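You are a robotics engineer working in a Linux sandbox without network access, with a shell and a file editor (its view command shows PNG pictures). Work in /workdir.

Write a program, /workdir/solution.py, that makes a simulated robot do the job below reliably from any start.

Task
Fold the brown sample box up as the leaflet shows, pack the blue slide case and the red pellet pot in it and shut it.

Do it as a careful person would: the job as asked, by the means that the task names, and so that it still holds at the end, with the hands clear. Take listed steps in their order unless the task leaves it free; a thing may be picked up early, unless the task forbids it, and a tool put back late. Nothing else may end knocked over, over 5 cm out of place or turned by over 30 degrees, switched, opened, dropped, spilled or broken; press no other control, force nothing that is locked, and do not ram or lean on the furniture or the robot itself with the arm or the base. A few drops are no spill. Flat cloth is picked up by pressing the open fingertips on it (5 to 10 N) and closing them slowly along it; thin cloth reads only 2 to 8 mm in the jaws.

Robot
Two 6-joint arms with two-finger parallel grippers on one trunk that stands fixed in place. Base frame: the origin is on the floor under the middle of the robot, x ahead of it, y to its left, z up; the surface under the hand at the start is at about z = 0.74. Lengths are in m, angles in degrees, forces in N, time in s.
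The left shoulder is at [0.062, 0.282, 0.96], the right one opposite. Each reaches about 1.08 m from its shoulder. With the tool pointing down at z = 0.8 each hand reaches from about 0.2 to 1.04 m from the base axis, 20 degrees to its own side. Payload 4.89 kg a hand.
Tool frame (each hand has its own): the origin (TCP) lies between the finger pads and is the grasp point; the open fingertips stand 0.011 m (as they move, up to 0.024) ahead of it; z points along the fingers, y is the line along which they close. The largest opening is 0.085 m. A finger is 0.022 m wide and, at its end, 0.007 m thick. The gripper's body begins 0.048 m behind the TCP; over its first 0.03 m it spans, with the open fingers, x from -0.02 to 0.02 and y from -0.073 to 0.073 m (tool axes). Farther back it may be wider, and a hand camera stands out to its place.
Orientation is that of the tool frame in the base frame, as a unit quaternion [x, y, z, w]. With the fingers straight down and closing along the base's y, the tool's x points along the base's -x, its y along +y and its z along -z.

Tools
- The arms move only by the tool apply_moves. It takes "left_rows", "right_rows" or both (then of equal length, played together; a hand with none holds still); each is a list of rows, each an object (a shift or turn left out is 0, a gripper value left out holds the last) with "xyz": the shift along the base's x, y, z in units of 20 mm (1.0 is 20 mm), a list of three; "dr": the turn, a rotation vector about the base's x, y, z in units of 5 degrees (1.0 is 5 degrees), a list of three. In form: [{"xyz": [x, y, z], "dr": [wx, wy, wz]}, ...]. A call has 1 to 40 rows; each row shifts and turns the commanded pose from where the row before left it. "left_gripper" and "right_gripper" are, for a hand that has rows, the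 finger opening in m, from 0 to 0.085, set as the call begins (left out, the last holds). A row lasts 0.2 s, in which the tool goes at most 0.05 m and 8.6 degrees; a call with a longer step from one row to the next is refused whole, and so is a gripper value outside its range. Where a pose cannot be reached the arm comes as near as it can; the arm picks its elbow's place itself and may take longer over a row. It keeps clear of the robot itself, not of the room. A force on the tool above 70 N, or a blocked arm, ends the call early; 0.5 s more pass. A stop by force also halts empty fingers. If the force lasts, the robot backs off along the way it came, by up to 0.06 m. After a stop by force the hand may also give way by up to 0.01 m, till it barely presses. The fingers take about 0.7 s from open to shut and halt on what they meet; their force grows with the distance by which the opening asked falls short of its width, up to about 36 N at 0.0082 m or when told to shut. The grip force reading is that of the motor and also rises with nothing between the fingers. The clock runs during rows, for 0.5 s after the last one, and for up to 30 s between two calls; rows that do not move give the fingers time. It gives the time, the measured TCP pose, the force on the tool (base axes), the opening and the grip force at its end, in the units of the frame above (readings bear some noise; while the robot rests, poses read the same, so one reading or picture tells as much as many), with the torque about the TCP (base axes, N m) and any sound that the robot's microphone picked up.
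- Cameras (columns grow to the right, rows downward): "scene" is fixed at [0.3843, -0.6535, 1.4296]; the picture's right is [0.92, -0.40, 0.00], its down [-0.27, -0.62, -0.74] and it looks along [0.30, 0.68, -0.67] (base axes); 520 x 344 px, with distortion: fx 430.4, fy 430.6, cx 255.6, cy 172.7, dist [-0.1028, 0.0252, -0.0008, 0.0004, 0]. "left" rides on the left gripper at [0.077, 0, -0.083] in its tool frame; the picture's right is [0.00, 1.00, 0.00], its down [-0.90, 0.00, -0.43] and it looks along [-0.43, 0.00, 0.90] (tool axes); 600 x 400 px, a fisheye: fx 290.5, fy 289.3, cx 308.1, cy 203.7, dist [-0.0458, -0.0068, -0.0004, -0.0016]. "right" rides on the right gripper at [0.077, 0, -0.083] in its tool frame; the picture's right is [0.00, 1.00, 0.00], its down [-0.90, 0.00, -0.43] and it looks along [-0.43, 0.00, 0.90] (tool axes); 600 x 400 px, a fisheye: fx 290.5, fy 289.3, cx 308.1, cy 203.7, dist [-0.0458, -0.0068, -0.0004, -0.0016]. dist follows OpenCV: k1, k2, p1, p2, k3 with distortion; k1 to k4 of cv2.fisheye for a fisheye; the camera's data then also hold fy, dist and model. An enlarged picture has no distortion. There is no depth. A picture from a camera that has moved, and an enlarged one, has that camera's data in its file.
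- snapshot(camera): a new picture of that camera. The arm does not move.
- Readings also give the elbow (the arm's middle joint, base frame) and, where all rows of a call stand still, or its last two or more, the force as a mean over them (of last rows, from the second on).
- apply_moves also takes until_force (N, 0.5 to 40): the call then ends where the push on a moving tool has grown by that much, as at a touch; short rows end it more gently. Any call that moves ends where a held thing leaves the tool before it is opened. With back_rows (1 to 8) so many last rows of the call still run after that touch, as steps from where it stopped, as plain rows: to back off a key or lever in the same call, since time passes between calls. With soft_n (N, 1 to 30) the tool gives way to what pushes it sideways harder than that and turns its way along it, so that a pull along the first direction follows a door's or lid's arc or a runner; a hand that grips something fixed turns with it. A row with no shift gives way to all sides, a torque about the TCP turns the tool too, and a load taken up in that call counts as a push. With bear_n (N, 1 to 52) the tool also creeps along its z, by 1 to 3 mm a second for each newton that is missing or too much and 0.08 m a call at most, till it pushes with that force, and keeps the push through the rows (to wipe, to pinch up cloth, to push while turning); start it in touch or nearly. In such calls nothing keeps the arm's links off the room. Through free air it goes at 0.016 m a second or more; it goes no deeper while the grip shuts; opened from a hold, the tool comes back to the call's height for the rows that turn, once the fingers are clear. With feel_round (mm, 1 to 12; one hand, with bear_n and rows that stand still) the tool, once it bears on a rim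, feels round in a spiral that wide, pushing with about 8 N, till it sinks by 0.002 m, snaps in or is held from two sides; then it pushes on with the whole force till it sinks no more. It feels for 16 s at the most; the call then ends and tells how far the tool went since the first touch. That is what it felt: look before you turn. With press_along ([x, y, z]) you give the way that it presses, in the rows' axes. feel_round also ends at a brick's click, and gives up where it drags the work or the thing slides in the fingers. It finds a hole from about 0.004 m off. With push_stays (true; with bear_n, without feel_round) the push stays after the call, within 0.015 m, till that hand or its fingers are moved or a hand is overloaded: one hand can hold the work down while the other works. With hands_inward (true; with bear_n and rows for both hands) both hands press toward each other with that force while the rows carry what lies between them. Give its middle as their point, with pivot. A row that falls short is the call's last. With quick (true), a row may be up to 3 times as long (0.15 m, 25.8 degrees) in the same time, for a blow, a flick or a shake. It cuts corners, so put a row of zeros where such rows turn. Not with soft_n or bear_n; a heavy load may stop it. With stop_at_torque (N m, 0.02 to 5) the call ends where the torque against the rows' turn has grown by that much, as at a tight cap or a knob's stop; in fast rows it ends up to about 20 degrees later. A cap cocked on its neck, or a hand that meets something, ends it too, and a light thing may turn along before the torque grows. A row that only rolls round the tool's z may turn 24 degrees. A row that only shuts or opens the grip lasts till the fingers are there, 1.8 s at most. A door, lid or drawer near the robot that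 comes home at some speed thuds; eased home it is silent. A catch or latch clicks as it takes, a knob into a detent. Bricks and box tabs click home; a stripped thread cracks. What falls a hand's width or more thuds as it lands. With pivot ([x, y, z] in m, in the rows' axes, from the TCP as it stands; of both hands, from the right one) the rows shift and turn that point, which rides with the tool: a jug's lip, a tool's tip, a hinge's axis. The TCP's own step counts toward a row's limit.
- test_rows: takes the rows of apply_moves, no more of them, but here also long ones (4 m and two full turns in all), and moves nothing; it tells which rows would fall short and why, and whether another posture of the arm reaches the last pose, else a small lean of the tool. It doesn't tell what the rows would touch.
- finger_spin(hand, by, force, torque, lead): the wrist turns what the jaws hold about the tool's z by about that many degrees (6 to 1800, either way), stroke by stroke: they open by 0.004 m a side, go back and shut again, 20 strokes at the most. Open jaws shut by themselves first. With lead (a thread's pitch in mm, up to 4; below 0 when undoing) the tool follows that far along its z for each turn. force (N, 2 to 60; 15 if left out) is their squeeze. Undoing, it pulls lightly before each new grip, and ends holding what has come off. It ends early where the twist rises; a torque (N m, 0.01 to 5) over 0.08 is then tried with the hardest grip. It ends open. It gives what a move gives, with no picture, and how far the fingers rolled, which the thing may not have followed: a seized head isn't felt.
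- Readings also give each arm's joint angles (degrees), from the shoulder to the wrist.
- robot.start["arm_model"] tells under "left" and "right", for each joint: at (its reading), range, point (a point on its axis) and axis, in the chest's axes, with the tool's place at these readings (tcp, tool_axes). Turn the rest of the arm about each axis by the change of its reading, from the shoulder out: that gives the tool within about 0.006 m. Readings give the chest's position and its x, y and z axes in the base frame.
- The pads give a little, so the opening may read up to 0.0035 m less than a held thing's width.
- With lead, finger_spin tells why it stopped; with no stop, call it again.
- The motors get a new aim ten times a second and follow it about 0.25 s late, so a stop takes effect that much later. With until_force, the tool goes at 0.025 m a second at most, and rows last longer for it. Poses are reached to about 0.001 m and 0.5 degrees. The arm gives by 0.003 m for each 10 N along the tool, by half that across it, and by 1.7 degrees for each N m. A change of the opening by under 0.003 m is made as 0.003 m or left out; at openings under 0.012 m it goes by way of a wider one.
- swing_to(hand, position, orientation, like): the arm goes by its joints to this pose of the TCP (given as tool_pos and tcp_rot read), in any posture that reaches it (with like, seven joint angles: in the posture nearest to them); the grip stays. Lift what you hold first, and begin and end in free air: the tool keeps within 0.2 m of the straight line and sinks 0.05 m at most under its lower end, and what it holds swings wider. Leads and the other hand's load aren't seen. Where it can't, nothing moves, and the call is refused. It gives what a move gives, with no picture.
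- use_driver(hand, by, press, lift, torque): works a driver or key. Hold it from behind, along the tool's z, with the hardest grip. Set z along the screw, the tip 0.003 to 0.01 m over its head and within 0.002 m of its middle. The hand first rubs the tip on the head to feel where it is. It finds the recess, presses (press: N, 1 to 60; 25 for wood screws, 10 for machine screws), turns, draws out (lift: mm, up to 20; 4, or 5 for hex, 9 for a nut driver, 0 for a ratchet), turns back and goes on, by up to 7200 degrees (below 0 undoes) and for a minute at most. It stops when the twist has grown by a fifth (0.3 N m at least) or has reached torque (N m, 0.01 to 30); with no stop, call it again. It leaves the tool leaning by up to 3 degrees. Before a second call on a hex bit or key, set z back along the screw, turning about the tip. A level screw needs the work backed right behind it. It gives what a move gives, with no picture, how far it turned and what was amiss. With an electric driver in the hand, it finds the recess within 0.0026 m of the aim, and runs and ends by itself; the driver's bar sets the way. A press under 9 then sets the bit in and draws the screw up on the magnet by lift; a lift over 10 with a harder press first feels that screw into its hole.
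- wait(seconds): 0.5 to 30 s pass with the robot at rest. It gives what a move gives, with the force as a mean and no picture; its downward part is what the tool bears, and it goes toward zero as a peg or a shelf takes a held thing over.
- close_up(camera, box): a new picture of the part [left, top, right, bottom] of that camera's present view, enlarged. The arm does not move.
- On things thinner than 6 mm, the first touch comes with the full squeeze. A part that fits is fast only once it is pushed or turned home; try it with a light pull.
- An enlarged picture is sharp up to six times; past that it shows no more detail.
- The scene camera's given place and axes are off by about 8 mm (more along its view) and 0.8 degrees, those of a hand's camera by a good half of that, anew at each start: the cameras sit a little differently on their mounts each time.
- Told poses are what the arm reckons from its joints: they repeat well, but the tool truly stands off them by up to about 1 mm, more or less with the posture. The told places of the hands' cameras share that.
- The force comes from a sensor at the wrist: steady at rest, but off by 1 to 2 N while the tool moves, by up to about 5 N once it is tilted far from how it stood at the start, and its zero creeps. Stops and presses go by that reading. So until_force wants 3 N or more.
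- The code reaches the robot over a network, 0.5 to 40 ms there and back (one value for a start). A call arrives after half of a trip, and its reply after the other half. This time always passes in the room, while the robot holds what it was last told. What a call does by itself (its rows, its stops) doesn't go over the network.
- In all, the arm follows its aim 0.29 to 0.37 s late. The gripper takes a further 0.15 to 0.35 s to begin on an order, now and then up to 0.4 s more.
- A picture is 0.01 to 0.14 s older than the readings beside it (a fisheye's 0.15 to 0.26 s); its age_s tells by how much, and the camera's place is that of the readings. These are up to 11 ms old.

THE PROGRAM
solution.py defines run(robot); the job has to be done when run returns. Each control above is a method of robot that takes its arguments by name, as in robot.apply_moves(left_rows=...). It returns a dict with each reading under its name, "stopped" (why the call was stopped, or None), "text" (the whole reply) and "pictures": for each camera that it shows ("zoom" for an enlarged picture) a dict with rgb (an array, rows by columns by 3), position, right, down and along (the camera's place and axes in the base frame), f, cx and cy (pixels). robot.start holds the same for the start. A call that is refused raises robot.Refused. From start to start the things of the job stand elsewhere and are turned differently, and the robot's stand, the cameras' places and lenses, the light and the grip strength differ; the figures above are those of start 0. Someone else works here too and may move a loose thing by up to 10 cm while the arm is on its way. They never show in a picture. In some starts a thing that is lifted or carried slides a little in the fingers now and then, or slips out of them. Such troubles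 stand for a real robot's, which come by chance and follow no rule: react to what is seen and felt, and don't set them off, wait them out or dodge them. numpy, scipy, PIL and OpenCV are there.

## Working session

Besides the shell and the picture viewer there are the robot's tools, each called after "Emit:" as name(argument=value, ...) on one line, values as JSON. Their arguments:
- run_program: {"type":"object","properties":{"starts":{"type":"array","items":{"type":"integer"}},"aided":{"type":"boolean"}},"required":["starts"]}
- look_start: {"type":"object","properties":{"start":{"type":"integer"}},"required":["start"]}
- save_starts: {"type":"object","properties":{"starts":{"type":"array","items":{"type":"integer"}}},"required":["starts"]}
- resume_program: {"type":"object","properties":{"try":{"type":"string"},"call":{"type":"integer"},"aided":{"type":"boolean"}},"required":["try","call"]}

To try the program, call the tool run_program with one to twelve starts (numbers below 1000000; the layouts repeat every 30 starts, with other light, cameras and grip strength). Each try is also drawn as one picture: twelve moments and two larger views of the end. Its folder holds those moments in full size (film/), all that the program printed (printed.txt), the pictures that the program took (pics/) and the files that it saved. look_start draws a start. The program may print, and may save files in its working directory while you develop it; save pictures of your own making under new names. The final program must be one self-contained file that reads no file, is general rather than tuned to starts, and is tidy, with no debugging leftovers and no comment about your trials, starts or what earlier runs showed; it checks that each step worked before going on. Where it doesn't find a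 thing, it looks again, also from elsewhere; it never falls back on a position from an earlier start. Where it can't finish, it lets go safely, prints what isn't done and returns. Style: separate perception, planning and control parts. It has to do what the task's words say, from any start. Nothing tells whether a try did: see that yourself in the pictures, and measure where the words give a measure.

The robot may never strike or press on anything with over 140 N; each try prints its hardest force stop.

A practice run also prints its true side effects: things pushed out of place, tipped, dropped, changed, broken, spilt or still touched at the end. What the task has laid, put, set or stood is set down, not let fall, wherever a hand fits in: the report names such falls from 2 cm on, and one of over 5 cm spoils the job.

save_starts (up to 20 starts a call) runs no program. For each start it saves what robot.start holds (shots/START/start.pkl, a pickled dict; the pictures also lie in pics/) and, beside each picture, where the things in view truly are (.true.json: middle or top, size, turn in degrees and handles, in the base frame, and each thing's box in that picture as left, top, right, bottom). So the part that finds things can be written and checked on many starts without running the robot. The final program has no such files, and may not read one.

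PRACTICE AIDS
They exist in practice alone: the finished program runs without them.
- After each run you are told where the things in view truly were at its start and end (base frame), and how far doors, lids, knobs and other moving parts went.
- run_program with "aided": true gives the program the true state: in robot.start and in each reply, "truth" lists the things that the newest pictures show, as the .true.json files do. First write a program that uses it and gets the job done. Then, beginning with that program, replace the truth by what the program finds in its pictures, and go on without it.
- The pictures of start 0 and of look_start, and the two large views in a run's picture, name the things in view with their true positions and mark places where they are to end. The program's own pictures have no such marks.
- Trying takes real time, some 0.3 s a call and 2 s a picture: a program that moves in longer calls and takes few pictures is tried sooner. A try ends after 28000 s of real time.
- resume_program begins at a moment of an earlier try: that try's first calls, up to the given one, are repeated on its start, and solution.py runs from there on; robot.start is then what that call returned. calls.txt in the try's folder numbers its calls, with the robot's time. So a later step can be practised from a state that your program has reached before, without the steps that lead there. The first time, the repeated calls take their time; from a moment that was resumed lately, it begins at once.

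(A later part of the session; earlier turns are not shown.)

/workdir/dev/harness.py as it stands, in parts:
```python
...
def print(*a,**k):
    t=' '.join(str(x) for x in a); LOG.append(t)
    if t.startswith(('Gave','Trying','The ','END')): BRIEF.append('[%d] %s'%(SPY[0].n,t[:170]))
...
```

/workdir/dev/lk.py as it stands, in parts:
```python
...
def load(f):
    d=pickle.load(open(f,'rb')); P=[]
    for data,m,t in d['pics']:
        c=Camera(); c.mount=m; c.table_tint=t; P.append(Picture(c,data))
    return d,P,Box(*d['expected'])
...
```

Emit:
run_program(starts=[15,16,18,19,0,4], aided=true)

```text
start 15: the program ran to its end; ended at 598 s after 304 calls; force stops 0; side effects: none; picture: runs/060_start15/film.png
truly, at the start (base frame, m): brown sample box middle [0.516, 0.09, 0.741], turned -97.0 degrees; blue slide case middle [0.561, -0.207, 0.753], turned -31.0 degrees; brown sample box inside top [0.518, 0.09, 0.743], turned -97.0 degrees; red pellet pot middle [0.518, -0.268, 0.753], turned -45.0 degrees; yellow lens cloth middle [0.68, -0.482, 0.762], its own corners [[0.646, -0.401, 0.741], [0.637, -0.474, 0.758], [0.696, -0.615, 0.741], [0.649, -0.498, 0.768]], 18% lying open; brown sample box left back ear middle [0.615, 0.192, 0.741], turned to 0.0 degrees (shut 90.0, open 0.0); brown sample box left side middle [0.529, 0.202, 0.741], turned to 0.0 degrees (shut 90.0, open 0.0); brown sample box left lid wing middle [0.698, 0.173, 0.741], turned to 0.0 degrees (shut 90.0, open 0.0); brown sample box left front ear middle [0.44, 0.212, 0.741], turned to -0.0 degrees (shut 90.0, open 0.0); brown sample box back wall middle [0.603, 0.081, 0.741], turned to -0.0 degrees (shut 90.0, open 0.0); grey sample tray middle [0.538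, -0.24, 0.744], turned -35.0 degrees; brown sample box lid middle [0.684, 0.071, 0.741], turned to -0.0 degrees (shut 90.0, open 0.0); brown sample box front wall middle [0.429, 0.1, 0.741], turned to -0.0 degrees (shut 90.0, open 0.0); brown sample box wall top middle [0.405, 0.103, 0.741], turned to -0.0 degrees (shut 90.0, open 0.0); brown sample box lid flap middle [0.761, 0.062, 0.741], turned to 0.0 degrees (shut 90.0, open 0.0); brown sample box inner wall middle [0.382, 0.106, 0.741], turned to 0.0 degrees (shut 90.0, open 0.0)
truly, at the end (base frame, m): brown sample box inside top [0.521, 0.097, 0.743], turned 0.0 degrees; brown sample box wall top middle [0.521, 0.032, 0.783], turned to 89.9 degrees (shut 90.0, open 0.0); brown sample box front wall middle [0.521, 0.028, 0.762], turned to 89.3 degrees (shut 90.0, open 0.0); brown sample box back wall middle [0.521, 0.162, 0.762], turned to 89.6 degrees (shut 90.0, open 0.0); brown sample box lid flap middle [0.521, 0.039, 0.763], turned to 88.3 degrees (shut 90.0, open 0.0); brown sample box inner wall middle [0.521, 0.035, 0.762], turned to 89.1 degrees (shut 90.0, open 0.0); brown sample box lid middle [0.521, 0.1, 0.781], turned to 91.8 degrees (shut 90.0, open 0.0); brown sample box left lid wing middle [0.433, 0.098, 0.766], turned to 87.3 degrees (shut 90.0, open 0.0); brown sample box right side middle [0.613, 0.095, 0.762], turned to 89.1 degrees (shut 90.0, open 0.0); brown sample box left side middle [0.43, 0.095, 0.762], turned to 89.6 degrees (shut 90.0, open 0.0); grey sample tray middle [0.538, -0.24, 0.744], turned -35.0 degrees; sample box leaflet middle [0.93, 0.032, 0.873], turned -98.0 degrees
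truly, parts that move: brown sample box left back ear turns from 90 (shut) to 0 (open) degrees: 0 at the start, -0.4 to 156.8 on the way, 89.5 at the end; brown sample box left side turns from 90 (shut) to 0 (open) degrees: 0 at the start, 0 to 134.3 on the way, 89.6 at the end; brown sample box left lid wing turns from 90 (shut) to 0 (open) degrees: 0 at the start, 0 to 160.6 on the way, 87.3 at the end; brown sample box left front ear turns from 90 (shut) to 0 (open) degrees: -0 at the start, -0.4 to 156.2 on the way, 89.5 at the end; brown sample box back wall turns from 90 (shut) to 0 (open) degrees: -0 at the start, -0.1 to 90.6 on the way, 89.6 at the end; brown sample box lid turns from 90 (shut) to 0 (open) degrees: -0 at the start, -0 to 91.8 on the way, 91.8 at the end; brown sample box front wall turns from 90 (shut) to 0 (open) degrees: -0 at the start, -0 to 91.5 on the way, 89.3 at the end; brown sample box wall top turns from 90 (shut) to 0 (open) degrees: -0 at the start, -0 to 98.5 on the way, 89.9 at the end
[301] The box is folded, packed and shut.
[304] END FW 89 BW 90 LID 92 FLAP 88 LW 87 RW 87 IW 89 WT 90 LBE 90 RBE 90 LFE 90 RFE 90

start 16: the program ran to its end; ended at 612 s after 309 calls; force stops 0; side effects: none; picture: runs/060_start16/film.png
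truly, at the start (base frame, m): brown sample box middle [0.541, 0.204, 0.742], turned -152.0 degrees; blue slide case middle [0.638, -0.095, 0.753], turned 30.0 degrees; brown sample box inside top [0.542, 0.203, 0.743], turned -152.0 degrees; red pellet pot middle [0.671, -0.162, 0.753], turned 16.0 degrees; brown sample box left front ear middle [0.598, 0.336, 0.742], turned to -0.0 degrees (shut 90.0, open 0.0); grey sample tray middle [0.655, -0.131, 0.744], turned 26.0 degrees; brown sample box right lid wing middle [0.532, 0.005, 0.742], turned to 0.0 degrees (shut 90.0, open 0.0); brown sample box lid flap middle [0.658, -0.013, 0.741], turned to 0.0 degrees (shut 90.0, open 0.0); brown sample box inner wall middle [0.477, 0.323, 0.742], turned to 0.0 degrees (shut 90.0, open 0.0); brown sample box left side middle [0.64, 0.257, 0.742], turned to -0.0 degrees (shut 90.0, open 0.0); brown sample box wall top middle [0.488, 0.302, 0.742], turned to 0.0 degrees (shut 90.0, open 0.0); brown sample box front wall middle [0.5, 0.281, 0.742], turned to -0.0 degrees (shut 90.0, open 0.0); brown sample box lid middle [0.621, 0.055, 0.742], turned to -0.0 degrees (shut 90.0, open 0.0); brown sample box right back ear middle [0.483, 0.075, 0.742], turned to 0.0 degrees (shut 90.0, open 0.0); brown sample box left back ear middle [0.681, 0.181, 0.742], turned to 0.0 degrees (shut 90.0, open 0.0); brown sample box back wall middle [0.582, 0.127, 0.742], turned to 0.0 degrees (shut 90.0, open 0.0)
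truly, at the end (base frame, m): brown sample box inside top [0.521, 0.101, 0.743], turned 0.0 degrees; brown sample box wall top middle [0.521, 0.036, 0.783], turned to 90.0 degrees (shut 90.0, open 0.0); brown sample box front wall middle [0.521, 0.032, 0.762], turned to 89.3 degrees (shut 90.0, open 0.0); brown sample box back wall middle [0.521, 0.166, 0.762], turned to 89.4 degrees (shut 90.0, open 0.0); brown sample box inner wall middle [0.521, 0.039, 0.762], turned to 89.0 degrees (shut 90.0, open 0.0); brown sample box lid flap middle [0.521, 0.043, 0.763], turned to 87.7 degrees (shut 90.0, open 0.0); brown sample box lid middle [0.521, 0.105, 0.781], turned to 92.4 degrees (shut 90.0, open 0.0); brown sample box left side middle [0.43, 0.099, 0.762], turned to 89.7 degrees (shut 90.0, open 0.0); brown sample box right side middle [0.613, 0.099, 0.762], turned to 89.2 degrees (shut 90.0, open 0.0); grey sample tray middle [0.656, -0.131, 0.744], turned 26.0 degrees
truly, parts that move: brown sample box left front ear turns from 90 (shut) to 0 (open) degrees: -0 at the start, -0.2 to 157.3 on the way, 89.5 at the end; brown sample box right lid wing turns from 90 (shut) to 0 (open) degrees: 0 at the start, 0 to 158.1 on the way, 87.2 at the end; brown sample box lid flap turns from 90 (shut) to 0 (open) degrees: 0 at the start, 0 to 123.4 on the way, 87.7 at the end; brown sample box inner wall turns from 90 (shut) to 0 (open) degrees: 0 at the start, 0 to 108.4 on the way, 89 at the end; brown sample box left side turns from 90 (shut) to 0 (open) degrees: -0 at the start, -0 to 134.2 on the way, 89.7 at the end; brown sample box wall top turns from 90 (shut) to 0 (open) degrees: 0 at the start, 0 to 98.5 on the way, 90 at the end; brown sample box front wall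 turns from 90 (shut) to 0 (open) degrees: -0 at the start, -0 to 91.6 on the way, 89.3 at the end; brown sample box lid turns from 90 (shut) to 0 (open) degrees: -0 at the start, -0.1 to 92.4 on the way, 92.4 at the end
[306] The box is folded, packed and shut.
[309] END LS 90 RS 89 FW 89 BW 89 LID 92 FLAP 88 RW 87 IW 89 WT 90 RBE 90 LFE 90 RFE 90

start 18: the program ran to its end; ended at 607 s after 300 calls; force stops 0; side effects: none; picture: runs/060_start18/film.png
truly, at the start (base frame, m): brown sample box middle [0.537, 0.103, 0.741], turned -58.0 degrees; blue slide case middle [0.623, -0.249, 0.753], turned -161.0 degrees; brown sample box inside top [0.539, 0.104, 0.743], turned -58.0 degrees; red pellet pot middle [0.604, -0.177, 0.753], turned -175.0 degrees; brown sample box left back ear middle [0.552, 0.244, 0.741], turned to 0.0 degrees (shut 90.0, open 0.0); brown sample box left lid wing middle [0.629, 0.28, 0.741], turned to 0.0 degrees (shut 90.0, open 0.0); brown sample box left side middle [0.478, 0.198, 0.741], turned to 0.0 degrees (shut 90.0, open 0.0); brown sample box back wall middle [0.611, 0.149, 0.741], turned to -0.0 degrees (shut 90.0, open 0.0); brown sample box lid middle [0.681, 0.192, 0.741], turned to 0.0 degrees (shut 90.0, open 0.0); grey sample tray middle [0.613, -0.211, 0.744], turned -165.0 degrees; brown sample box left front ear middle [0.403, 0.151, 0.741], turned to -0.0 degrees (shut 90.0, open 0.0); brown sample box lid flap middle [0.747, 0.233, 0.741], turned to 0.0 degrees (shut 90.0, open 0.0); brown sample box front wall middle [0.463, 0.057, 0.741], turned to -0.0 degrees (shut 90.0, open 0.0); brown sample box right back ear middle [0.67, 0.054, 0.741], turned to 0.0 degrees (shut 90.0,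 open 0.0); brown sample box right lid wing middle [0.737, 0.107, 0.741], turned to 0.0 degrees (shut 90.0, open 0.0); brown sample box wall top middle [0.443, 0.044, 0.741], turned to -0.0 degrees (shut 90.0, open 0.0)
truly, at the end (base frame, m): brown sample box inside top [0.521, 0.1, 0.743], turned 0.0 degrees; brown sample box wall top middle [0.52, 0.035, 0.783], turned to 90.3 degrees (shut 90.0, open 0.0); brown sample box front wall middle [0.52, 0.031, 0.762], turned to 89.3 degrees (shut 90.0, open 0.0); brown sample box back wall middle [0.521, 0.165, 0.762], turned to 89.0 degrees (shut 90.0, open 0.0); brown sample box inner wall middle [0.52, 0.038, 0.762], turned to 88.7 degrees (shut 90.0, open 0.0); brown sample box lid flap middle [0.52, 0.042, 0.763], turned to 87.4 degrees (shut 90.0, open 0.0); brown sample box lid middle [0.521, 0.104, 0.781], turned to 92.5 degrees (shut 90.0, open 0.0); brown sample box right side middle [0.612, 0.097, 0.762], turned to 89.2 degrees (shut 90.0, open 0.0); brown sample box left side middle [0.429, 0.099, 0.762], turned to 90.1 degrees (shut 90.0, open 0.0); grey sample tray middle [0.613, -0.211, 0.744], turned -165.0 degrees
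truly, parts that move: brown sample box left back ear turns from 90 (shut) to 0 (open) degrees: 0 at the start, -0.5 to 159.8 on the way, 89.5 at the end; brown sample box left lid wing turns from 90 (shut) to 0 (open) degrees: 0 at the start, 0 to 163.4 on the way, 87.4 at the end; brown sample box left side turns from 90 (shut) to 0 (open) degrees: 0 at the start, 0 to 134.5 on the way, 90.1 at the end; brown sample box back wall turns from 90 (shut) to 0 (open) degrees: -0 at the start, -0 to 90.6 on the way, 89 at the end; brown sample box lid turns from 90 (shut) to 0 (open) degrees: 0 at the start, 0 to 92.5 on the way, 92.5 at the end; brown sample box left front ear turns from 90 (shut) to 0 (open) degrees: -0 at the start, -0.6 to 159.2 on the way, 89.5 at the end; brown sample box lid flap turns from 90 (shut) to 0 (open) degrees: 0 at the start, 0 to 122.1 on the way, 87.4 at the end; brown sample box front wall turns from 90 (shut) to 0 (open) degrees: -0 at the start, -0 to 91.6 on the way, 89.3 at the end
[297] The box is folded, packed and shut.
[300] END FW 89 BW 89 LID 92 FLAP 87 LW 87 RW 87 IW 89 WT 90 LBE 90 RBE 89 LFE 90 RFE 90

start 19: the program ran to its end; ended at 634 s after 323 calls; force stops 0; side effects: none; picture: runs/060_start19/film.png
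truly, at the start (base frame, m): brown sample box middle [0.552, 0.18, 0.741], turned -82.0 degrees; blue slide case middle [0.49, -0.125, 0.753], turned -23.0 degrees; brown sample box inside top [0.554, 0.181, 0.743], turned -82.0 degrees; red pellet pot middle [0.456, -0.192, 0.753], turned -37.0 degrees; grey sample tray middle [0.472, -0.16, 0.744], turned -27.0 degrees; brown sample box left back ear middle [0.623, 0.303, 0.741], turned to 0.0 degrees (shut 90.0, open 0.0); brown sample box left lid wing middle [0.709, 0.304, 0.741], turned to 0.0 degrees (shut 90.0, open 0.0); brown sample box left side middle [0.538, 0.292, 0.741], turned to 0.0 degrees (shut 90.0, open 0.0); brown sample box back wall middle [0.639, 0.192, 0.741], turned to -0.0 degrees (shut 90.0, open 0.0); brown sample box lid middle [0.72, 0.203, 0.741], turned to 0.0 degrees (shut 90.0, open 0.0); brown sample box right front ear middle [0.479, 0.058, 0.741], turned to -0.0 degrees (shut 90.0, open 0.0); brown sample box lid flap middle [0.797, 0.213, 0.741], turned to 0.0 degrees (shut 90.0, open 0.0); brown sample box left front ear middle [0.45, 0.28, 0.741], turned to -0.0 degrees (shut 90.0, open 0.0); brown sample box right side middle [0.567, 0.069, 0.741], turned to 0.0 degrees (shut 90.0, open 0.0); brown sample box right back ear middle [0.653, 0.081, 0.741], turned to 0.0 degrees (shut 90.0, open 0.0); brown sample box front wall middle [0.466, 0.169, 0.741], turned to -0.0 degrees (shut 90.0, open 0.0)
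truly, at the end (base frame, m): brown sample box middle [0.52, 0.099, 0.741], turned 0.0 degrees; blue slide case middle [0.465, -0.142, 0.753], turned -23.0 degrees; brown sample box inside top [0.52, 0.101, 0.743], turned 0.0 degrees; red pellet pot middle [0.456, -0.192, 0.753], turned -37.0 degrees; brown sample box lid flap middle [0.52, 0.302, 0.848], turned to 59.5 degrees (shut 90.0, open 0.0); grey sample tray middle [0.472, -0.16, 0.744], turned -27.0 degrees; brown sample box wall top middle [0.52, 0.036, 0.783], turned to 89.9 degrees (shut 90.0, open 0.0); brown sample box left lid wing middle [0.433, 0.245, 0.812], turned to 89.3 degrees (shut 90.0, open 0.0); brown sample box front wall middle [0.52, 0.032, 0.762], turned to 89.3 degrees (shut 90.0, open 0.0); brown sample box inner wall middle [0.52, 0.04, 0.762], turned to 89.1 degrees (shut 90.0, open 0.0); brown sample box lid middle [0.52, 0.251, 0.798], turned to -0.1 degrees (shut 90.0, open 0.0); brown sample box right lid wing middle [0.608, 0.245, 0.812], turned to 85.7 degrees (shut 90.0, open 0.0); brown sample box left side middle [0.428, 0.099, 0.762], turned to 89.6 degrees (shut 90.0, open 0.0); brown sample box right side middle [0.612, 0.099, 0.762], turned to 89.0 degrees (shut 90.0, open 0.0); brown sample box left back ear middle [0.452, 0.165, 0.762], turned to 84.0 degrees (shut 90.0, open 0.0); brown sample box back wall middle [0.52, 0.183, 0.753], turned to 33.5 degrees (shut 90.0, open 0.0)
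truly, parts that move: brown sample box left back ear turns from 90 (shut) to 0 (open) degrees: 0 at the start, -1.8 to 158.1 on the way, 84 at the end; brown sample box left lid wing turns from 90 (shut) to 0 (open) degrees: 0 at the start, 0 to 162.4 on the way, 89.3 at the end; brown sample box left side turns from 90 (shut) to 0 (open) degrees: 0 at the start, 0 to 135.5 on the way, 89.6 at the end; brown sample box back wall turns from 90 (shut) to 0 (open) degrees: -0 at the start, -0.2 to 88.3 on the way, 33.5 at the end; brown sample box lid turns from 90 (shut) to 0 (open) degrees: 0 at the start, -0.1 to 0.4 on the way, -0.1 at the end; brown sample box right front ear turns from 90 (shut) to 0 (open) degrees: -0 at the start, -0 to 161.9 on the way, 89.5 at the end; brown sample box lid flap turns from 90 (shut) to 0 (open) degrees: 0 at the start, 0 to 119.1 on the way, 59.5 at the end; brown sample box left front ear turns from 90 (shut) to 0 (open) degrees: -0 at the start, -1.8 to 156.7 on the way, 89.5 at the end
[243] Trying again: the fingers met something on the way to the blue slide case
[256] Trying again: the fingers met something on the way to the blue slide case
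[269] Trying again: the fingers met something on the way to the blue slide case
[282] Trying again: the fingers met something on the way to the blue slide case
[295] Trying again: the fingers met something on the way to the blue slide case
[308] Trying again: the fingers met something on the way to the blue slide case
[319] Gave up: the blue slide case does not get into the box. Not done: pack the blue slide case; pack the red pellet pot; shut the lid
[323] END LS 90 RS 89 FW 89 FLAP 60 LW 89 RW 86 IW 89 WT 90 LFE 90 RFE 90

start 0: the program ran to its end; ended at 716 s after 350 calls; force stops 0; side effects: sample tray was pushed out of place; picture: runs/060_start0/film.png
truly, at the start (base frame, m): brown sample box middle [0.517, 0.131, 0.741], turned -108.0 degrees; blue slide case middle [0.563, -0.196, 0.753], turned 62.0 degrees; brown sample box inside top [0.519, 0.13, 0.743], turned -108.0 degrees; red pellet pot middle [0.627, -0.236, 0.753], turned 48.0 degrees; brown sample box left back ear middle [0.635, 0.21, 0.741], turned to 0.0 degrees (shut 90.0, open 0.0); brown sample box left lid wing middle [0.713, 0.174, 0.741], turned to 0.0 degrees (shut 90.0, open 0.0); brown sample box left side middle [0.552, 0.237, 0.741], turned to 0.0 degrees (shut 90.0, open 0.0); brown sample box lid middle [0.678, 0.078, 0.741], turned to -0.0 degrees (shut 90.0, open 0.0); brown sample box back wall middle [0.6, 0.104, 0.741], turned to -0.0 degrees (shut 90.0, open 0.0); brown sample box left front ear middle [0.468, 0.265, 0.741], turned to -0.0 degrees (shut 90.0, open 0.0); brown sample box lid flap middle [0.752, 0.054, 0.741], turned to 0.0 degrees (shut 90.0, open 0.0); grey sample tray middle [0.597, -0.217, 0.744], turned 58.0 degrees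; brown sample box front wall middle [0.434, 0.158, 0.741], turned to -0.0 degrees (shut 90.0, open 0.0); brown sample box right lid wing middle [0.649, -0.02, 0.741], turned to 0.0 degrees (shut 90.0, open 0.0); brown sample box wall top middle [0.412, 0.166, 0.741], turned to -0.0 degrees (shut 90.0, open 0.0); brown sample box right back ear middle [0.564, -0.002, 0.741], turned to 0.0 degrees (shut 90.0, open 0.0)
truly, at the end (base frame, m): brown sample box middle [0.534, -0.198, 0.741], turned 5.0 degrees; blue slide case middle [0.573, -0.207, 0.752], turned -86.0 degrees; brown sample box inside top [0.534, -0.197, 0.743], turned 5.0 degrees; red pellet pot middle [0.504, -0.217, 0.752], turned 52.0 degrees; brown sample box lid flap middle [0.525, -0.083, 0.904], turned to 55.1 degrees (shut 90.0, open 0.0); brown sample box lid middle [0.525, -0.089, 0.832], turned to 25.3 degrees (shut 90.0, open 0.0); brown sample box right lid wing middle [0.615, -0.096, 0.838], turned to 82.6 degrees (shut 90.0, open 0.0); brown sample box wall top middle [0.539, -0.262, 0.783], turned to 89.3 degrees (shut 90.0, open 0.0); brown sample box left lid wing middle [0.434, -0.109, 0.838], turned to 70.6 degrees (shut 90.0, open 0.0); brown sample box inner wall middle [0.538, -0.258, 0.762], turned to 89.7 degrees (shut 90.0, open 0.0); brown sample box front wall middle [0.539, -0.265, 0.762], turned to 89.2 degrees (shut 90.0, open 0.0); brown sample box left side middle [0.442, -0.206, 0.762], turned to 88.8 degrees (shut 90.0, open 0.0); brown sample box right side middle [0.625, -0.191, 0.762], turned to 89.1 degrees (shut 90.0, open 0.0); brown sample box back wall middle [0.527, -0.118, 0.757], turned to 49.2 degrees (shut 90.0, open 0.0); brown sample box left back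 ear middle [0.46, -0.139, 0.762], turned to 85.5 degrees (shut 90.0, open 0.0); brown sample box right back ear middle [0.597, -0.128, 0.762], turned to 85.7 degrees (shut 90.0, open 0.0)
truly, parts that move: brown sample box left back ear turns from 90 (shut) to 0 (open) degrees: 0 at the start, -0.8 to 159.1 on the way, 85.5 at the end; brown sample box left lid wing turns from 90 (shut) to 0 (open) degrees: 0 at the start, 0 to 157.6 on the way, 70.6 at the end; brown sample box left side turns from 90 (shut) to 0 (open) degrees: 0 at the start, 0 to 134.6 on the way, 88.8 at the end; brown sample box lid turns from 90 (shut) to 0 (open) degrees: -0 at the start, -0 to 49.7 on the way, 25.3 at the end; brown sample box back wall turns from 90 (shut) to 0 (open) degrees: -0 at the start, -0.2 to 90.8 on the way, 49.2 at the end; brown sample box left front ear turns from 90 (shut) to 0 (open) degrees: -0 at the start, -0.8 to 156.7 on the way, 89.5 at the end; brown sample box lid flap turns from 90 (shut) to 0 (open) degrees: 0 at the start, 0 to 121.1 on the way, 55.1 at the end; brown sample box front wall turns from 90 (shut) to 0 (open) degrees: -0 at the start, -0 to 91.5 on the way, 89.2 at the end
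[294] Trying again: the back wall does not come upright
[311] Trying again: the flap does not go behind the front wall
[327] Trying again: the flap does not go behind the front wall
[343] Trying again: the flap does not go behind the front wall
[347] Gave up: the lid does not stay shut. Not done: shut the lid
[350] END LS 89 RS 89 FW 89 BW 49 LID 25 FLAP 55 LW 71 RW 83 IW 90 WT 89 LFE 90 RFE 90

start 4: the program ran to its end; ended at 637 s after 318 calls; force stops 0; side effects: none; picture: runs/060_start4/film.png
truly, at the start (base frame, m): brown sample box middle [0.567, 0.259, 0.741], turned -95.0 degrees; blue slide case middle [0.517, 0.024, 0.753], turned 33.0 degrees; brown sample box inside top [0.568, 0.259, 0.743], turned -95.0 degrees; red pellet pot middle [0.553, -0.041, 0.753], turned 19.0 degrees; grey sample tray middle [0.536, -0.011, 0.744], turned 29.0 degrees; brown sample box left side middle [0.577, 0.371, 0.741], turned to 0.0 degrees (shut 90.0, open 0.0); brown sample box left front ear middle [0.489, 0.379, 0.741], turned to -0.0 degrees (shut 90.0, open 0.0); brown sample box right back ear middle [0.642, 0.139, 0.741], turned to 0.0 degrees (shut 90.0, open 0.0); brown sample box left back ear middle [0.663, 0.362, 0.741], turned to 0.0 degrees (shut 90.0, open 0.0); brown sample box right side middle [0.556, 0.147, 0.741], turned to 0.0 degrees (shut 90.0, open 0.0); brown sample box right lid wing middle [0.728, 0.141, 0.741], turned to 0.0 degrees (shut 90.0, open 0.0); yellow lens cloth middle [0.73, -0.332, 0.762], its own corners [[0.696, -0.252, 0.741], [0.686, -0.324, 0.758], [0.746, -0.465, 0.741], [0.699, -0.349, 0.768]], 18% lying open; brown sample box right front ear middle [0.467, 0.156, 0.741], turned to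 -0.0 degrees (shut 90.0, open 0.0); brown sample box left lid wing middle [0.747, 0.344, 0.741], turned to 0.0 degrees (shut 90.0, open 0.0); brown sample box front wall middle [0.48, 0.267, 0.741], turned to -0.0 degrees (shut 90.0, open 0.0); brown sample box wall top middle [0.456, 0.27, 0.741], turned to -0.0 degrees (shut 90.0, open 0.0)
truly, at the end (base frame, m): brown sample box inside top [0.521, 0.201, 0.743], turned 6.0 degrees; brown sample box wall top middle [0.528, 0.136, 0.783], turned to 88.7 degrees (shut 90.0, open 0.0); brown sample box front wall middle [0.528, 0.133, 0.762], turned to 89.3 degrees (shut 90.0, open 0.0); brown sample box back wall middle [0.514, 0.266, 0.762], turned to 89.2 degrees (shut 90.0, open 0.0); brown sample box inner wall middle [0.527, 0.14, 0.763], turned to 90.3 degrees (shut 90.0, open 0.0); brown sample box lid flap middle [0.527, 0.144, 0.762], turned to 87.2 degrees (shut 90.0, open 0.0); brown sample box lid middle [0.521, 0.205, 0.78], turned to 92.8 degrees (shut 90.0, open 0.0); brown sample box left lid wing middle [0.434, 0.194, 0.765], turned to 87.3 degrees (shut 90.0, open 0.0); brown sample box right side middle [0.612, 0.209, 0.762], turned to 89.2 degrees (shut 90.0, open 0.0); grey sample tray middle [0.536, -0.011, 0.744], turned 29.0 degrees; brown sample box left side middle [0.43, 0.19, 0.762], turned to 89.5 degrees (shut 90.0, open 0.0)
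truly, parts that move: brown sample box left side turns from 90 (shut) to 0 (open) degrees: 0 at the start, 0 to 133.5 on the way, 89.5 at the end; brown sample box left front ear turns from 90 (shut) to 0 (open) degrees: -0 at the start, -0 to 160.2 on the way, 89.5 at the end; brown sample box right back ear turns from 90 (shut) to 0 (open) degrees: 0 at the start, 0 to 159.4 on the way, 89.6 at the end; brown sample box left back ear turns from 90 (shut) to 0 (open) degrees: 0 at the start, 0 to 158.6 on the way, 89.5 at the end; brown sample box right side turns from 90 (shut) to 0 (open) degrees: 0 at the start, 0 to 134.1 on the way, 89.2 at the end; brown sample box right lid wing turns from 90 (shut) to 0 (open) degrees: 0 at the start, 0 to 158.4 on the way, 87.2 at the end; brown sample box right front ear turns from 90 (shut) to 0 (open) degrees: -0 at the start, -0 to 160.1 on the way, 89.5 at the end; brown sample box left lid wing turns from 90 (shut) to 0 (open) degrees: 0 at the start, 0 to 159.6 on the way, 87.3 at the end
[315] The box is folded, packed and shut.
[318] END RS 89 FW 89 BW 89 LID 93 FLAP 87 LW 87 RW 87 IW 90 WT 89 LBE 90 RBE 90 LFE 90 RFE 90
```

```bash
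cd /workdir && grep -n "== 8" -A28 runs/060_start19/log.txt | sed -e 's/ w0.0//g; s/  */ /g' | cut -c1-210; grep -n "== 10" -A62 runs/060_start0/log.txt | sed -e 's/ w0.0//g; s/  */ /g' | cut -c1-200; grep look runs/060_start0/log.txt | cut -c1-170
```

```text
214:== 8 pack the blue slide case (call 236, 576 s real)
215- [239] blue slide case [ 493. -124.9 157.6] true [ 490. -125. 13.] -23.0 0
216- [240] r [ 542.2 -124.6 130.1] e[-0.7 0.3 -0.1] F[-0.6 0.1 0.5] w85.3
217- [241] blue slide case [ 491.3 -125.6 157.6] true [ 490. -125. 13.] -23.0 0
218- [242] r [ 491.8 -126.3 64.7] e[ 0.4 -0.6 -0.1] F[0.1 0.6 0. ] w56.4
219- [243] stopped: stopped in row 11 (right hand): the force on the tool changed by as much as was asked; the commanded pose now lies on the row's line, as far along as 
220- [243] r [ 491.7 -125. 22.8] e[0. 0. 0.] F[ 0.6 -0.3 1.8] w56.4
221-Trying again: the fingers met something on the way to the blue slide case
222- [244] r [ 491.3 -124.3 112.9] e[-0.5 0.1 0.1] F[ 0.1 0.1 -0.5] w56.4
223-[247] look [521.4 97.7 0.2] err [ 1.6 -1.5 0.2] tilt 0 | BW 33 | true LS 90 RS 89 FW 89 BW 34 FLAP 60 LW 89 RW 86 IW 89 WT 90 LFE 90 RFE 90
224- [248] r [570.9 98.3 130.7] e[-0.5 0.6 0.5] F[-0.4 -0.4 0. ] w85.3
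225- [249] blue slide case None true [ 465. -142. 13.] -23.0 0
226- [252] blue slide case [ 467.3 -142.5 157.1] true [ 465. -142. 13.] -23.0 0
227- [253] r [ 517.7 -142.4 130. ] e[ 0.4 0.1 -0.2] F[ 0.1 -0.2 -0.2] w85.3
228- [254] blue slide case [ 466.5 -142.9 157.2] true [ 465. -142. 13.] -23.0 0
229- [255] r [ 466.6 -143.3 65.1] e[-0. -0.5 0.3] F[ 0.3 0. -0.3] w56.4
230- [256] stopped: stopped in row 11 (right hand): the force on the tool changed by as much as was asked; the commanded pose now lies on the row's line, as far along as 
231- [256] r [ 466.6 -142.8 23. ] e[0. 0. 0.] F[ 0.7 -0.7 1.3] w56.4
232-Trying again: the fingers met something on the way to the blue slide case
233- [257] r [ 466.3 -143.2 113. ] e[-0.2 -0.4 0. ] F[ 0.2 -0.1 -0.6] w56.4
234-[260] look [521.5 97.5 0.2] err [ 1.7 -1.7 0.2] tilt 0 | BW 33 | true LS 90 RS 89 FW 89 BW 34 FLAP 60 LW 89 RW 86 IW 89 WT 90 LFE 90 RFE 90
235- [261] r [570.9 97.6 131.1] e[-0.5 0.1 0.9] F[-0.3 -0.2 0.7] w85.3
236- [262] blue slide case None true [ 465. -142. 13.] -23.0 0
237- [265] blue slide case [ 467.3 -142.6 157. ] true [ 465. -142. 13.] -23.0 0
238- [266] r [ 517.5 -141.9 130. ] e[ 0.2 0.7 -0.2] F[-0.3 0.3 -0.9] w85.3
239- [267] blue slide case [ 466.4 -142.7 156.8] true [ 465. -142. 13.] -23.0 0
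240- [268] r [ 466.2 -143.3 64.9] e[-0.2 -0.6 0.1] F[-0.3 -0.1 -0.7] w56.4
241- [269] stopped: stopped in row 11 (right hand): the force on the tool changed by as much as was asked; the commanded pose now lies on the row's line, as far along as 
242- [269] r [ 466.9 -142.2 22.7] e[0. 0. 0.] F[0.9 0.1 1.2] w56.4
248:== 10 shut the lid (call 283, 647 s real)
249-[286] look [522.2 98.5 0.5] err [ 1.6 -0.9 0.8] tilt 0 | BW 33 | true LS 90 RS 89 FW 89 BW 33 FLAP 61 LW 82 RW 83 IW 90 WT 88 LFE 90 RFE 90
250- [287] l [ 0.4 247.2 68.8] e[0.2 0.7 0.4] F[-1.1 -0.5 0.4] r [ -1. -56.7 69.1] e[-0.9 0.3 0.3] F[-0. -0.9 0.6]
251- [288] r [ 0.2 -57.2 55.4] e[ 0.3 -0.2 0.4] F[ 0.1 -0.8 0.4]
252- [289] r [ -0.3 -56. 47.8] e[-0.3 0.8 1.6] F[ 0.3 -0.1 3.4]
253- [290] r [ -0.2 -55.9 46.5] e[-0.3 0.8 5.5] F[-2.5 -1.4 14.3]
254- [291] r [ -0.2 -55.8 46.3] e[-0.3 0.9 6.9] F[-2.9 -0.8 16.6]
255- [292] l [-0.6 38.3 78.9] e[-0.6 0.3 1.1] F[-1.4 0.9 3.5]
256- [293] l [-0.1 43.5 90.6] e[-0.1 -0.1 1. ] F[-0.3 1.3 0.6] w85.6
257- [294] stopped: stopped in row 6 (left hand): the force on the tool changed by as much as was asked; the commanded pose now lies on the row's line, as far along as th
258- [294] l [ 1. 43.9 74.3] e[0. 0. 0.] F[0.1 2.3 1.8] w85.3
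259-Trying again: the back wall does not come upright
260- [295] l [ -0.1 97.6 145.2] e[-1.3 -1.1 -0.6] F[-0.6 -0.3 0.3] w85.3 r [ -0. -120.9 108.3] e[-0.3 -0.2 -1.9] F[ 1. -0.7 0.5]
261-[298] look [522.5 42.4 1.4] err [ 1.3 -0.8 0.7] tilt 0 | BW 47 LID 24 FLAP 51 | true LS 89 RS 89 FW 89 BW 48 LID 22 FLAP 60 LW 78 RW 83 IW 90 WT 89 LFE 90 RFE 90
262- [299] l [ -0.2 140.9 66.9] e[-0.1 -0.8 -1.4] F[-1.3 -0.7 0.8] r [ -0.6 -56.8 68.4] e[-0.6 0.2 -0.5] F[ 0.6 -0. 0.8]
263- [300] l [ 0.1 142.2 36.6] e[0.1 0.4 0.5] F[-1. 0.1 0.7] r [ -0.1 -56.5 55.8] e[-0.3 0.5 0.7] F[-0.1 -0.5 0.1]
264- [301] r [ 0.3 -57.8 47.7] e[ 0.4 -0.8 1.5] F[-0.3 -0.8 3.8]
265- [302] r [ 0.1 -57.8 46.5] e[ 0.2 -1. 5.3] F[-1.8 -1.2 13.9]
266- [303] r [ 0.1 -57.8 46. ] e[ 0.2 -1. 6.5] F[-2.5 -1.3 18.2]
267- [304] l [ 0.3 53.5 57.8] e[0.5 2.2 1.8] F[-0.4 9.8 3.4]
268- [305] l [ 0.4 59.5 71. ] e[0.5 3.4 2.6] F[-0.9 1.8 0.7] w86.1
269- [306] l [ 0.2 37.3 62.9] e[0.2 2.7 3. ] F[-1.7 9.2 7.2] w83.5
270- [307] r [ 0.4 -98.4 64.4] e[ 0.4 -0.1 0.1] F[ 0.8 -1.2 -0.2]
271- [308] l [ 0.9 30. 57.9] e[0.9 0.3 5.9] F[-1.4 3.3 14.3] w86.1
272- [309] r [ 0. -54.9 54.6] e[ 0. -2.2 0.1] F[ 2.1 -6.4 -2. ]
273- [310] stopped: stopped in row 3 (left hand): the force on the tool changed by as much as was asked; the commanded pose now lies on the row's line, as far along as th
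274- [310] l [ 2. 29.2 58.9] e[0. 0. 0.] F[-1.4 1.9 3. ] w86.1 r [ -0.2 -56.9 53.2] e[0. 0. 0.] F[ 0.2 -1.1 0. ]
275- [311] r [ -0.1 -133.7 90.5] e[-0.1 -0.4 1.3] F[-0.5 0. 0. ]
276-Trying again: the flap does not go behind the front wall
277- [312] l [ 1.5 60.2 141.6] e[-0.2 -0.6 -1.2] F[-0.4 0. -0.2] w85.3 r [ -0.1 -210.9 135.4] e[-0.1 0.4 1.2] F[ 0.2 -0.1 0.1]
278-[315] look [524.5 -44.1 2.6] err [ 1.5 -0.3 0.8] tilt 0 | BW 48 LID 25 FLAP 36 | true LS 89 RS 89 FW 89 LID 23 FLAP 61 LW 75 RW 83 IW 90 WT 89 LBE 85 LFE 90 RFE 90
279- [316] l [ 1.2 139.7 68.5] e[ 1.3 -0.7 0.4] F[-1.3 -0.4 0.5] r [ 0.4 -56.7 68.4] e[ 0.3 0.4 -0.4] F[-0.2 -0.3 0.2]
280- [317] l [ -0.9 140.8 37.7] e[-0.8 0.5 -0.2] F[-1. 0.1 0.7] r [ -0. -56.9 55.6] e[0. 0.2 0.6] F[ 1.1 -0.6 1.4]
281- [318] r [ -0.3 -57.3 47.5] e[-0.3 -0.4 1.3] F[-1.2 -1.8 5.3]
282- [319] r [ -0.1 -57.1 46.3] e[-0.1 -0.3 5. ] F[-3.1 -0.2 15.9]
283- [320] l [ 0.4 53.4 57.1] e[0.4 2. 1.1] F[-0.9 7.4 1.7]
284- [321] l [ 0.5 59.2 70.4] e[0.5 3.2 2.2] F[-0.6 1.6 0.9] w85.6
285- [322] l [ 0.5 36.7 62.4] e[0.4 2.1 2.6] F[-3. 8.4 6.5] w83.2
286- [323] r [ -0.2 -98.3 64.8] e[-0.3 -0.1 0.3] F[-0. -0.5 0. ]
287- [324] l [ 1.7 30. 61.4] e[1.6 0.3 9.1] F[-1.3 4.4 20.2] w86.7
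288- [325] r [ -0.4 -54.7 54.2] e[-0.4 -2. -0.4] F[-0.6 -7.7 -2.1]
289- [326] stopped: stopped in row 3 (left hand): the force on the tool changed by as much as was asked; the commanded pose now lies on the row's line, as far along as th
290- [326] l [ 2.6 26.9 61.9] e[0. 0. 0.] F[-1.7 1.9 4.5] w85.6 r [ -0. -57.9 54.4] e[0. 0. 0.] F[-0.6 -2.9 0.9]
291- [327] r [ -0. -132.5 89.8] e[-0.1 0.8 0.5] F[-0.1 -0.5 1.3]
292-Trying again: the flap does not go behind the front wall
293- [328] l [ 2.3 58.8 144.7] e[ 0.5 0.6 -1.1] F[-0.7 0. 0.6] w84.7 r [ 0.1 -210.4 134. ] e[-0. 0.8 -0.3] F[ 0.9 -0.8 0.6]
294-[331] look [ 528.9 -121.9 4.2] err [1.3 0.1 1.1] tilt 0 | BW 50 LID 24 FLAP 40 | true LS 89 RS 89 FW 89 LID 24 FLAP 60 LW 72 RW 83 IW 90 WT 89 LBE 85 LFE 90 RFE 90
295- [332] l [ -1. 139.5 67.6] e[-0.9 -0.4 -0.5] F[-1.5 -0.4 0.3] r [ -0.3 -56. 69.3] e[-0.2 1. 0.4] F[ 0.1 -0.5 0.9]
296- [333] l [ -0.1 140. 39.5] e[-0. 0.2 1. ] F[-1.2 -0.2 1. ] r [ -0.1 -57.3 54.6] e[-0.1 -0.3 -0.4] F[ 0.3 -0.7 0.9]
297- [334] r [ -0.8 -57. 47.7] e[-0.8 0. 1.6] F[-0.2 -0.2 4.6]
298- [335] r [ -0.7 -56.8 46.4] e[-0.7 0.1 5.3] F[-3.2 0.4 15.7]
299- [336] l [ 1. 53. 56.7] e[0.8 1.5 0.7] F[-0.7 7.6 2.7]
300- [337] l [ 1.3 59.1 70.4] e[1.2 3. 2. ] F[-1.3 2. 0.6] w86.1
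301- [338] l [ 0.5 36.3 63. ] e[0.4 1.6 3.1] F[-2.8 9.7 6.3] w83.5
302- [339] r [ -0.5 -98.4 64.7] e[-0.5 -0.1 0.4] F[ 0.9 -0.1 0.6]
303- [340] l [ 1.9 29.8 58.6] e[ 1.8 -0.1 6.4] F[-1.5 3.6 14.8] w86.7
304- [341] r [ -0.2 -54.6 54.6] e[-0.2 -1.9 0.1] F[ 2.1 -6.9 -1. ]
305- [342] stopped: stopped in row 3 (left hand): the force on the tool changed by as much as was asked; the commanded pose now lies on the row's line, as far along as th
306- [342] l [ 2.6 27.3 64.1] e[0. 0. 0.] F[-0.8 2.3 4.4] w86.1 r [ -0.1 -57.6 53.6] e[0. 0. 0.] F[ 0.1 -2.3 0.5]
307- [343] r [ -0.2 -132.6 90.1] e[-0.3 0.7 0.8] F[ 0.8 -1.2 0.1]
308-Trying again: the flap does not go behind the front wall
309- [344] l [ 1.2 59.9 147.2] e[-0.2 1. -0.9] F[-1. 0.1 0.2] w85.3 r [ -0.7 -210.4 135. ] e[-0.8 0.9 0.7] F[ 0.8 -0.4 -0.2]
310-[347] look [ 534.8 -198.1 5.5] err [1.2 0.1 0.8] tilt 0 | BW 47 LID 29 FLAP 39 | true LS 89 RS 89 FW 89 BW 49 LID 25 FLAP 55 LW 71 RW 83 IW 90 WT 89 LFE 90 RFE 90
[26] look [497.9 150.9 -74.2] err [0.6 0.4 0.8] tilt 0 |  | true 
[46] look [497.5 151.1 -74.2] err [0.2 0.2 0.5] tilt 0 | LS 68 | true LS 68
[66] look [497.4 151.  -74.1] err [ 0.4 -0.3  0.5] tilt 0 | RS 66 | true LS 68 RS 67
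[84] look [497.3 151.1 -74. ] err [ 0.1 -0.2  0.5] tilt 0 | RFE 81 RBE 80 | true LS 68 RS 63 RBE 81 RFE 82
[102] look [497.3 150.4 -74.2] err [ 0.1 -0.2  0.5] tilt 0 | LFE 79 LBE 79 | true LS 63 RS 63 LBE 81 RBE 81 LFE 79 RFE 82
[145] look [499.7 144.7 -72.9] err [0.4 0.2 0.7] tilt 0 |  | true LS 89 RS 89 FW 89 IW 90 WT 88 LBE 81 RBE 81 LFE 90 RFE 90
[164] look [501.5 143.1 -72.7] down err [2.8 0.6 1.3] tilt 34 | BW 33 | true LS 90 RS 89 FW 89 BW 34 IW 90 WT 88 LBE 84 RBE 83 LFE 90 RFE 90
[188] look [501.3 142.8 -72.9] down err [1.9 0.3 0.1] tilt 34 | BW 34 LW 83 | true LS 90 RS 89 FW 89 BW 34 LW 82 IW 90 WT 88 LBE 84 RBE 83 RFE 90
[210] look [501.4 143.1 -72.9] down err [1.7 0.5 0.1] tilt 34 | BW 34 RW 84 | true LS 90 RS 89 FW 89 BW 34 LW 82 RW 83 IW 90 WT 88 LBE 84 RBE 83 RFE 90
[234] look [501.6 143.3 -72.8] down  | BW 34 FLAP 62 | true LS 90 RS 89 FW 89 FLAP 61 LW 82 RW 83 IW 90 WT 88 LBE 84 RBE 83 RFE 90
[247] look [522.2  99.1   0.5] err [ 1.5 -0.4  0.9] tilt 0 | BW 33 | true LS 90 RS 89 FW 89 BW 33 FLAP 61 LW 82 RW 83 IW 90 WT 88 LFE 90 RFE 90
[263] look [522.1  98.8   0.5] err [ 1.5 -0.6  0.9] tilt 0 | BW 33 | true LS 90 RS 89 FW 89 BW 33 FLAP 61 LW 82 RW 83 IW 90 WT 88 LFE 90 RFE 90
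[281] look [522.3  98.5   0.5] err [ 1.7 -0.9  0.9] tilt 0 | BW 33 | true LS 90 RS 89 FW 89 BW 33 FLAP 61 LW 82 RW 83 IW 90 WT 88 LFE 90 RFE 90
[286] look [522.2  98.5   0.5] err [ 1.6 -0.9  0.8] tilt 0 | BW 33 | true LS 90 RS 89 FW 89 BW 33 FLAP 61 LW 82 RW 83 IW 90 WT 88 LFE 90 RFE 90
[298] look [522.5  42.4   1.4] err [ 1.3 -0.8  0.7] tilt 0 | BW 47 LID 24 FLAP 51 | true LS 89 RS 89 FW 89 BW 48 LID 22 FLAP 60 LW 78 RW 83 IW 90 WT 89 LFE 90 RFE 90
[315] look [524.5 -44.1   2.6] err [ 1.5 -0.3  0.8] tilt 0 | BW 48 LID 25 FLAP 36 | true LS 89 RS 89 FW 89 LID 23 FLAP 61 LW 75 RW 83 IW 90 WT 89 LBE 85 LFE 90 RFE 90
[331] look [ 528.9 -121.9    4.2] err [1.3 0.1 1.1] tilt 0 | BW 50 LID 24 FLAP 40 | true LS 89 RS 89 FW 89 LID 24 FLAP 60 LW 72 RW 83 IW 90 WT 89 LBE 85 LFE 90 RFE 90
[347] look [ 534.8 -198.1    5.5] err [1.2 0.1 0.8] tilt 0 | BW 47 LID 29 FLAP 39 | true LS 89 RS 89 FW 89 BW 49 LID 25 FLAP 55 LW 71 RW 83 IW 90 WT 89 LFE 90 RFE 90
```

```bash
cd /workdir && python3 - <<'E'
import json,glob
for f in glob.glob('shots/19/pics/*.true.json'):
    for t in json.load(open(f))['things']:
        if t['name'] in('grey sample tray','blue slide case','red pellet pot'): print({k:v for k,v in t.items() if k!='box'})
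    break
E
for r in runs/060_* runs/048_*; do echo $r $(grep "== 7" -A30 $r/log.txt | grep -m1 look | sed 's/.*true//'); done; grep "== 6" -A27 runs/060_start0/log.txt | sed -e 's/ w0.0//g; s/  */ /g' | cut -c1-150
```

```text
{'name': 'blue slide case', 'centre': [0.49, -0.125, 0.753], 'size': [0.084, 0.032, 0.018], 'yaw': -23.0, 'tilt': 0, 'foot_top_z': [0.744, 0.762]}
{'name': 'red pellet pot', 'centre': [0.456, -0.192, 0.753], 'size': [0.049, 0.049, 0.018], 'yaw': -37.0, 'tilt': 0, 'foot_top_z': [0.744, 0.762]}
{'name': 'grey sample tray', 'centre': [0.472, -0.16, 0.744], 'size': [0.15, 0.17, 0.008], 'yaw': -27.0, 'tilt': 0, 'foot_top_z': [0.74, 0.748]}
runs/060_start0 LS 90 RS 89 FW 89 BW 33 FLAP 61 LW 82 RW 83 IW 90 WT 88 LFE 90 RFE 90
runs/060_start15 LS 90 RS 89 FW 89 BW 32 FLAP 60 LW 83 RW 81 IW 89 WT 90 LFE 90 RFE 90
runs/060_start16 LS 90 RS 89 FW 89 BW 32 FLAP 62 LW 87 RW 82 IW 89 WT 90 LFE 90 RFE 90
runs/060_start18 LS 90 RS 89 FW 89 BW 33 FLAP 61 LW 87 RW 81 IW 89 WT 90 LFE 90 RFE 90
runs/060_start19 LS 90 RS 89 FW 89 BW 34 FLAP 60 LW 89 RW 86 IW 89 WT 90 LFE 90 RFE 90
runs/060_start4 LS 90 RS 89 FW 89 BW 33 FLAP 60 LW 86 RW 83 IW 91 WT 88 LFE 90 RFE 90
runs/048_start12 LS 89 RS 89 FW 89 BW 28 FLAP 77 LW 83 RW 84 IW 89 WT 90 LFE 90 RFE 90
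runs/048_start13 LS 90 RS 89 FW 89 BW 32 FLAP 75 LW 82 RW 82 IW 90 WT 89 LFE 90 RFE 90
runs/048_start14 LS 89 RS 89 FW 89 BW 29 FLAP 76 LW 83 RW 82 IW 88 WT 91 LFE 90 RFE 90
runs/048_start15
runs/048_start16 LS 89 RS 89 FW 89 BW 28 FLAP 78 LW 87 RW 81 IW 89 WT 90 LFE 90 RFE 90
runs/048_start17 LS 90 RS 89 FW 89 BW 32 FLAP 74 LW 85 RW 85 IW 89 WT 90 LFE 90 RFE 90
== 6 fold the lid's wings and flap (call 164, 392 s real)
 [165] l [-86.2 179.7 140.5] e[-0.6 -0.3 -0. ] F[-0.1 -0.1 -0.1] w84.7 r [ 45.7 151.9 77.9] e[ 0.7 -0.5 -0.1] F[-0.1 0.7 0.8]
 [166] r [ 45.1 170. 7.5] e[ 0.2 -0.1 9.9] F[ 1.7 -5.6 19.9]
 [167] r [ 45.2 170. 7.5] e[ 0.3 -0.1 14.4] F[ 1.9 -8. 28.2]
 [168] r [ 45.1 169.9 7.5] e[ 0.3 -0.1 16.3] F[ 2.4 -9.7 32.4]
 [169] r [ 45.1 170. 7.5] e[-0.2 2. 16.3] F[-0.7 -2.5 31. ]
 [170] l [-85.7 180.1 8.5] e[-0.1 0.1 0.2] F[-0.1 -0.1 0. ] w84.7
 [171] l [-85.7 180.1 2.6] e[-0.1 0.1 0.3] F[0.2 0. 1.4] w84.7
 [172] l [-85.8 180. 2.7] e[-0.1 0. 1.1] F[0.3 1.2 3.3] w85.3
 [173] l [-76.7 180.2 2.7] e[-2.5 0.2 1. ] F[-8.5 -0.3 1.8] w85.6
 [174] l [-76.5 180.2 2.5] e[-4. 0.1 0.8] F[-13.2 -0.6 2.1] w85.6
 [175] l [-76.4 180.1 2.5] e[-4.6 0.1 0.8] F[-13.4 -0.9 2.9] w85.6
 [176] l [-76.3 180.2 2.4] e[-5.1 0.2 0.7] F[-17.3 -1. 3. ] w85.6
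 [177] l [-69.6 180.2 22.1] e[-4.5 0.2 0.3] F[-12.4 -0.8 3. ] w85.6
 [178] l [-88.4 179.8 27.3] e[-0.4 -0.3 0.2] F[ 0.5 -0.1 -0.3] w84.7
 [179] l [-109.3 179.9 14.4] e[ 0.1 -0.1 0.4] F[ 0.1 -0.1 0.3] w49.9
 [180] l [-38.9 180.5 6.7] e[0.5 0.4 6.4] F[-0.9 -1.6 12.3] w51.3
 [181] stopped: stopped in row 3 (left hand): the held thing left the tool; the commanded pose is now the measured one
 [182] l [-74.7 179.6 30.4] e[-0.2 -0.4 0.9] F[-0.3 -0.1 0.3] w49.9
 [184] r [ 44.9 153.6 76.6] e[-0.1 1.1 -1.4] F[ 0.7 0.9 -0.1]
 [185] r [ 66.2 153.2 122.2] e[ 0. 0.8 -1.1] F[ 0.6 -0.3 1. ]
[188] look [501.3 142.8 -72.9] down err [1.9 0.3 0.1] tilt 34 | BW 34 LW 83 | true LS 90 RS 89 FW 89 BW 34 LW 82 IW 90 WT 88 LBE 84 RBE 83 RFE 90
 [189] l [-45.9 151.6 79.4] e[-0.7 -0.2 0.3] F[ 0.2 -0.9 0.3] r [ 86. 179.9 143. ] e[ 0.3 -0.1 -0.6] F[0.5 0.2 0.9] w85.3
 [190] l [-44.5 169.6 6.8] e[ 0.3 -0.4 9.1] F[-1.4 -5.9 23. ]
 [191] l [-44.6 169.7 6.7] e[ 0.2 -0.4 12.4] F[-1.9 -8.6 33.5]
 [192] l [-44.6 169.7 6.7] e[ 0.6 1.2 12.4] F[ 0.5 -6.2 32.2]
 [193] r [ 85.8 180.5 8.8] e[0.2 0.5 0.2] F[0.6 0.3 0.8] w85.3
 [194] r [ 85.3 179.9 3.6] e[-0.3 -0.1 1. ] F[1.1 0.1 2.5] w85.3
```

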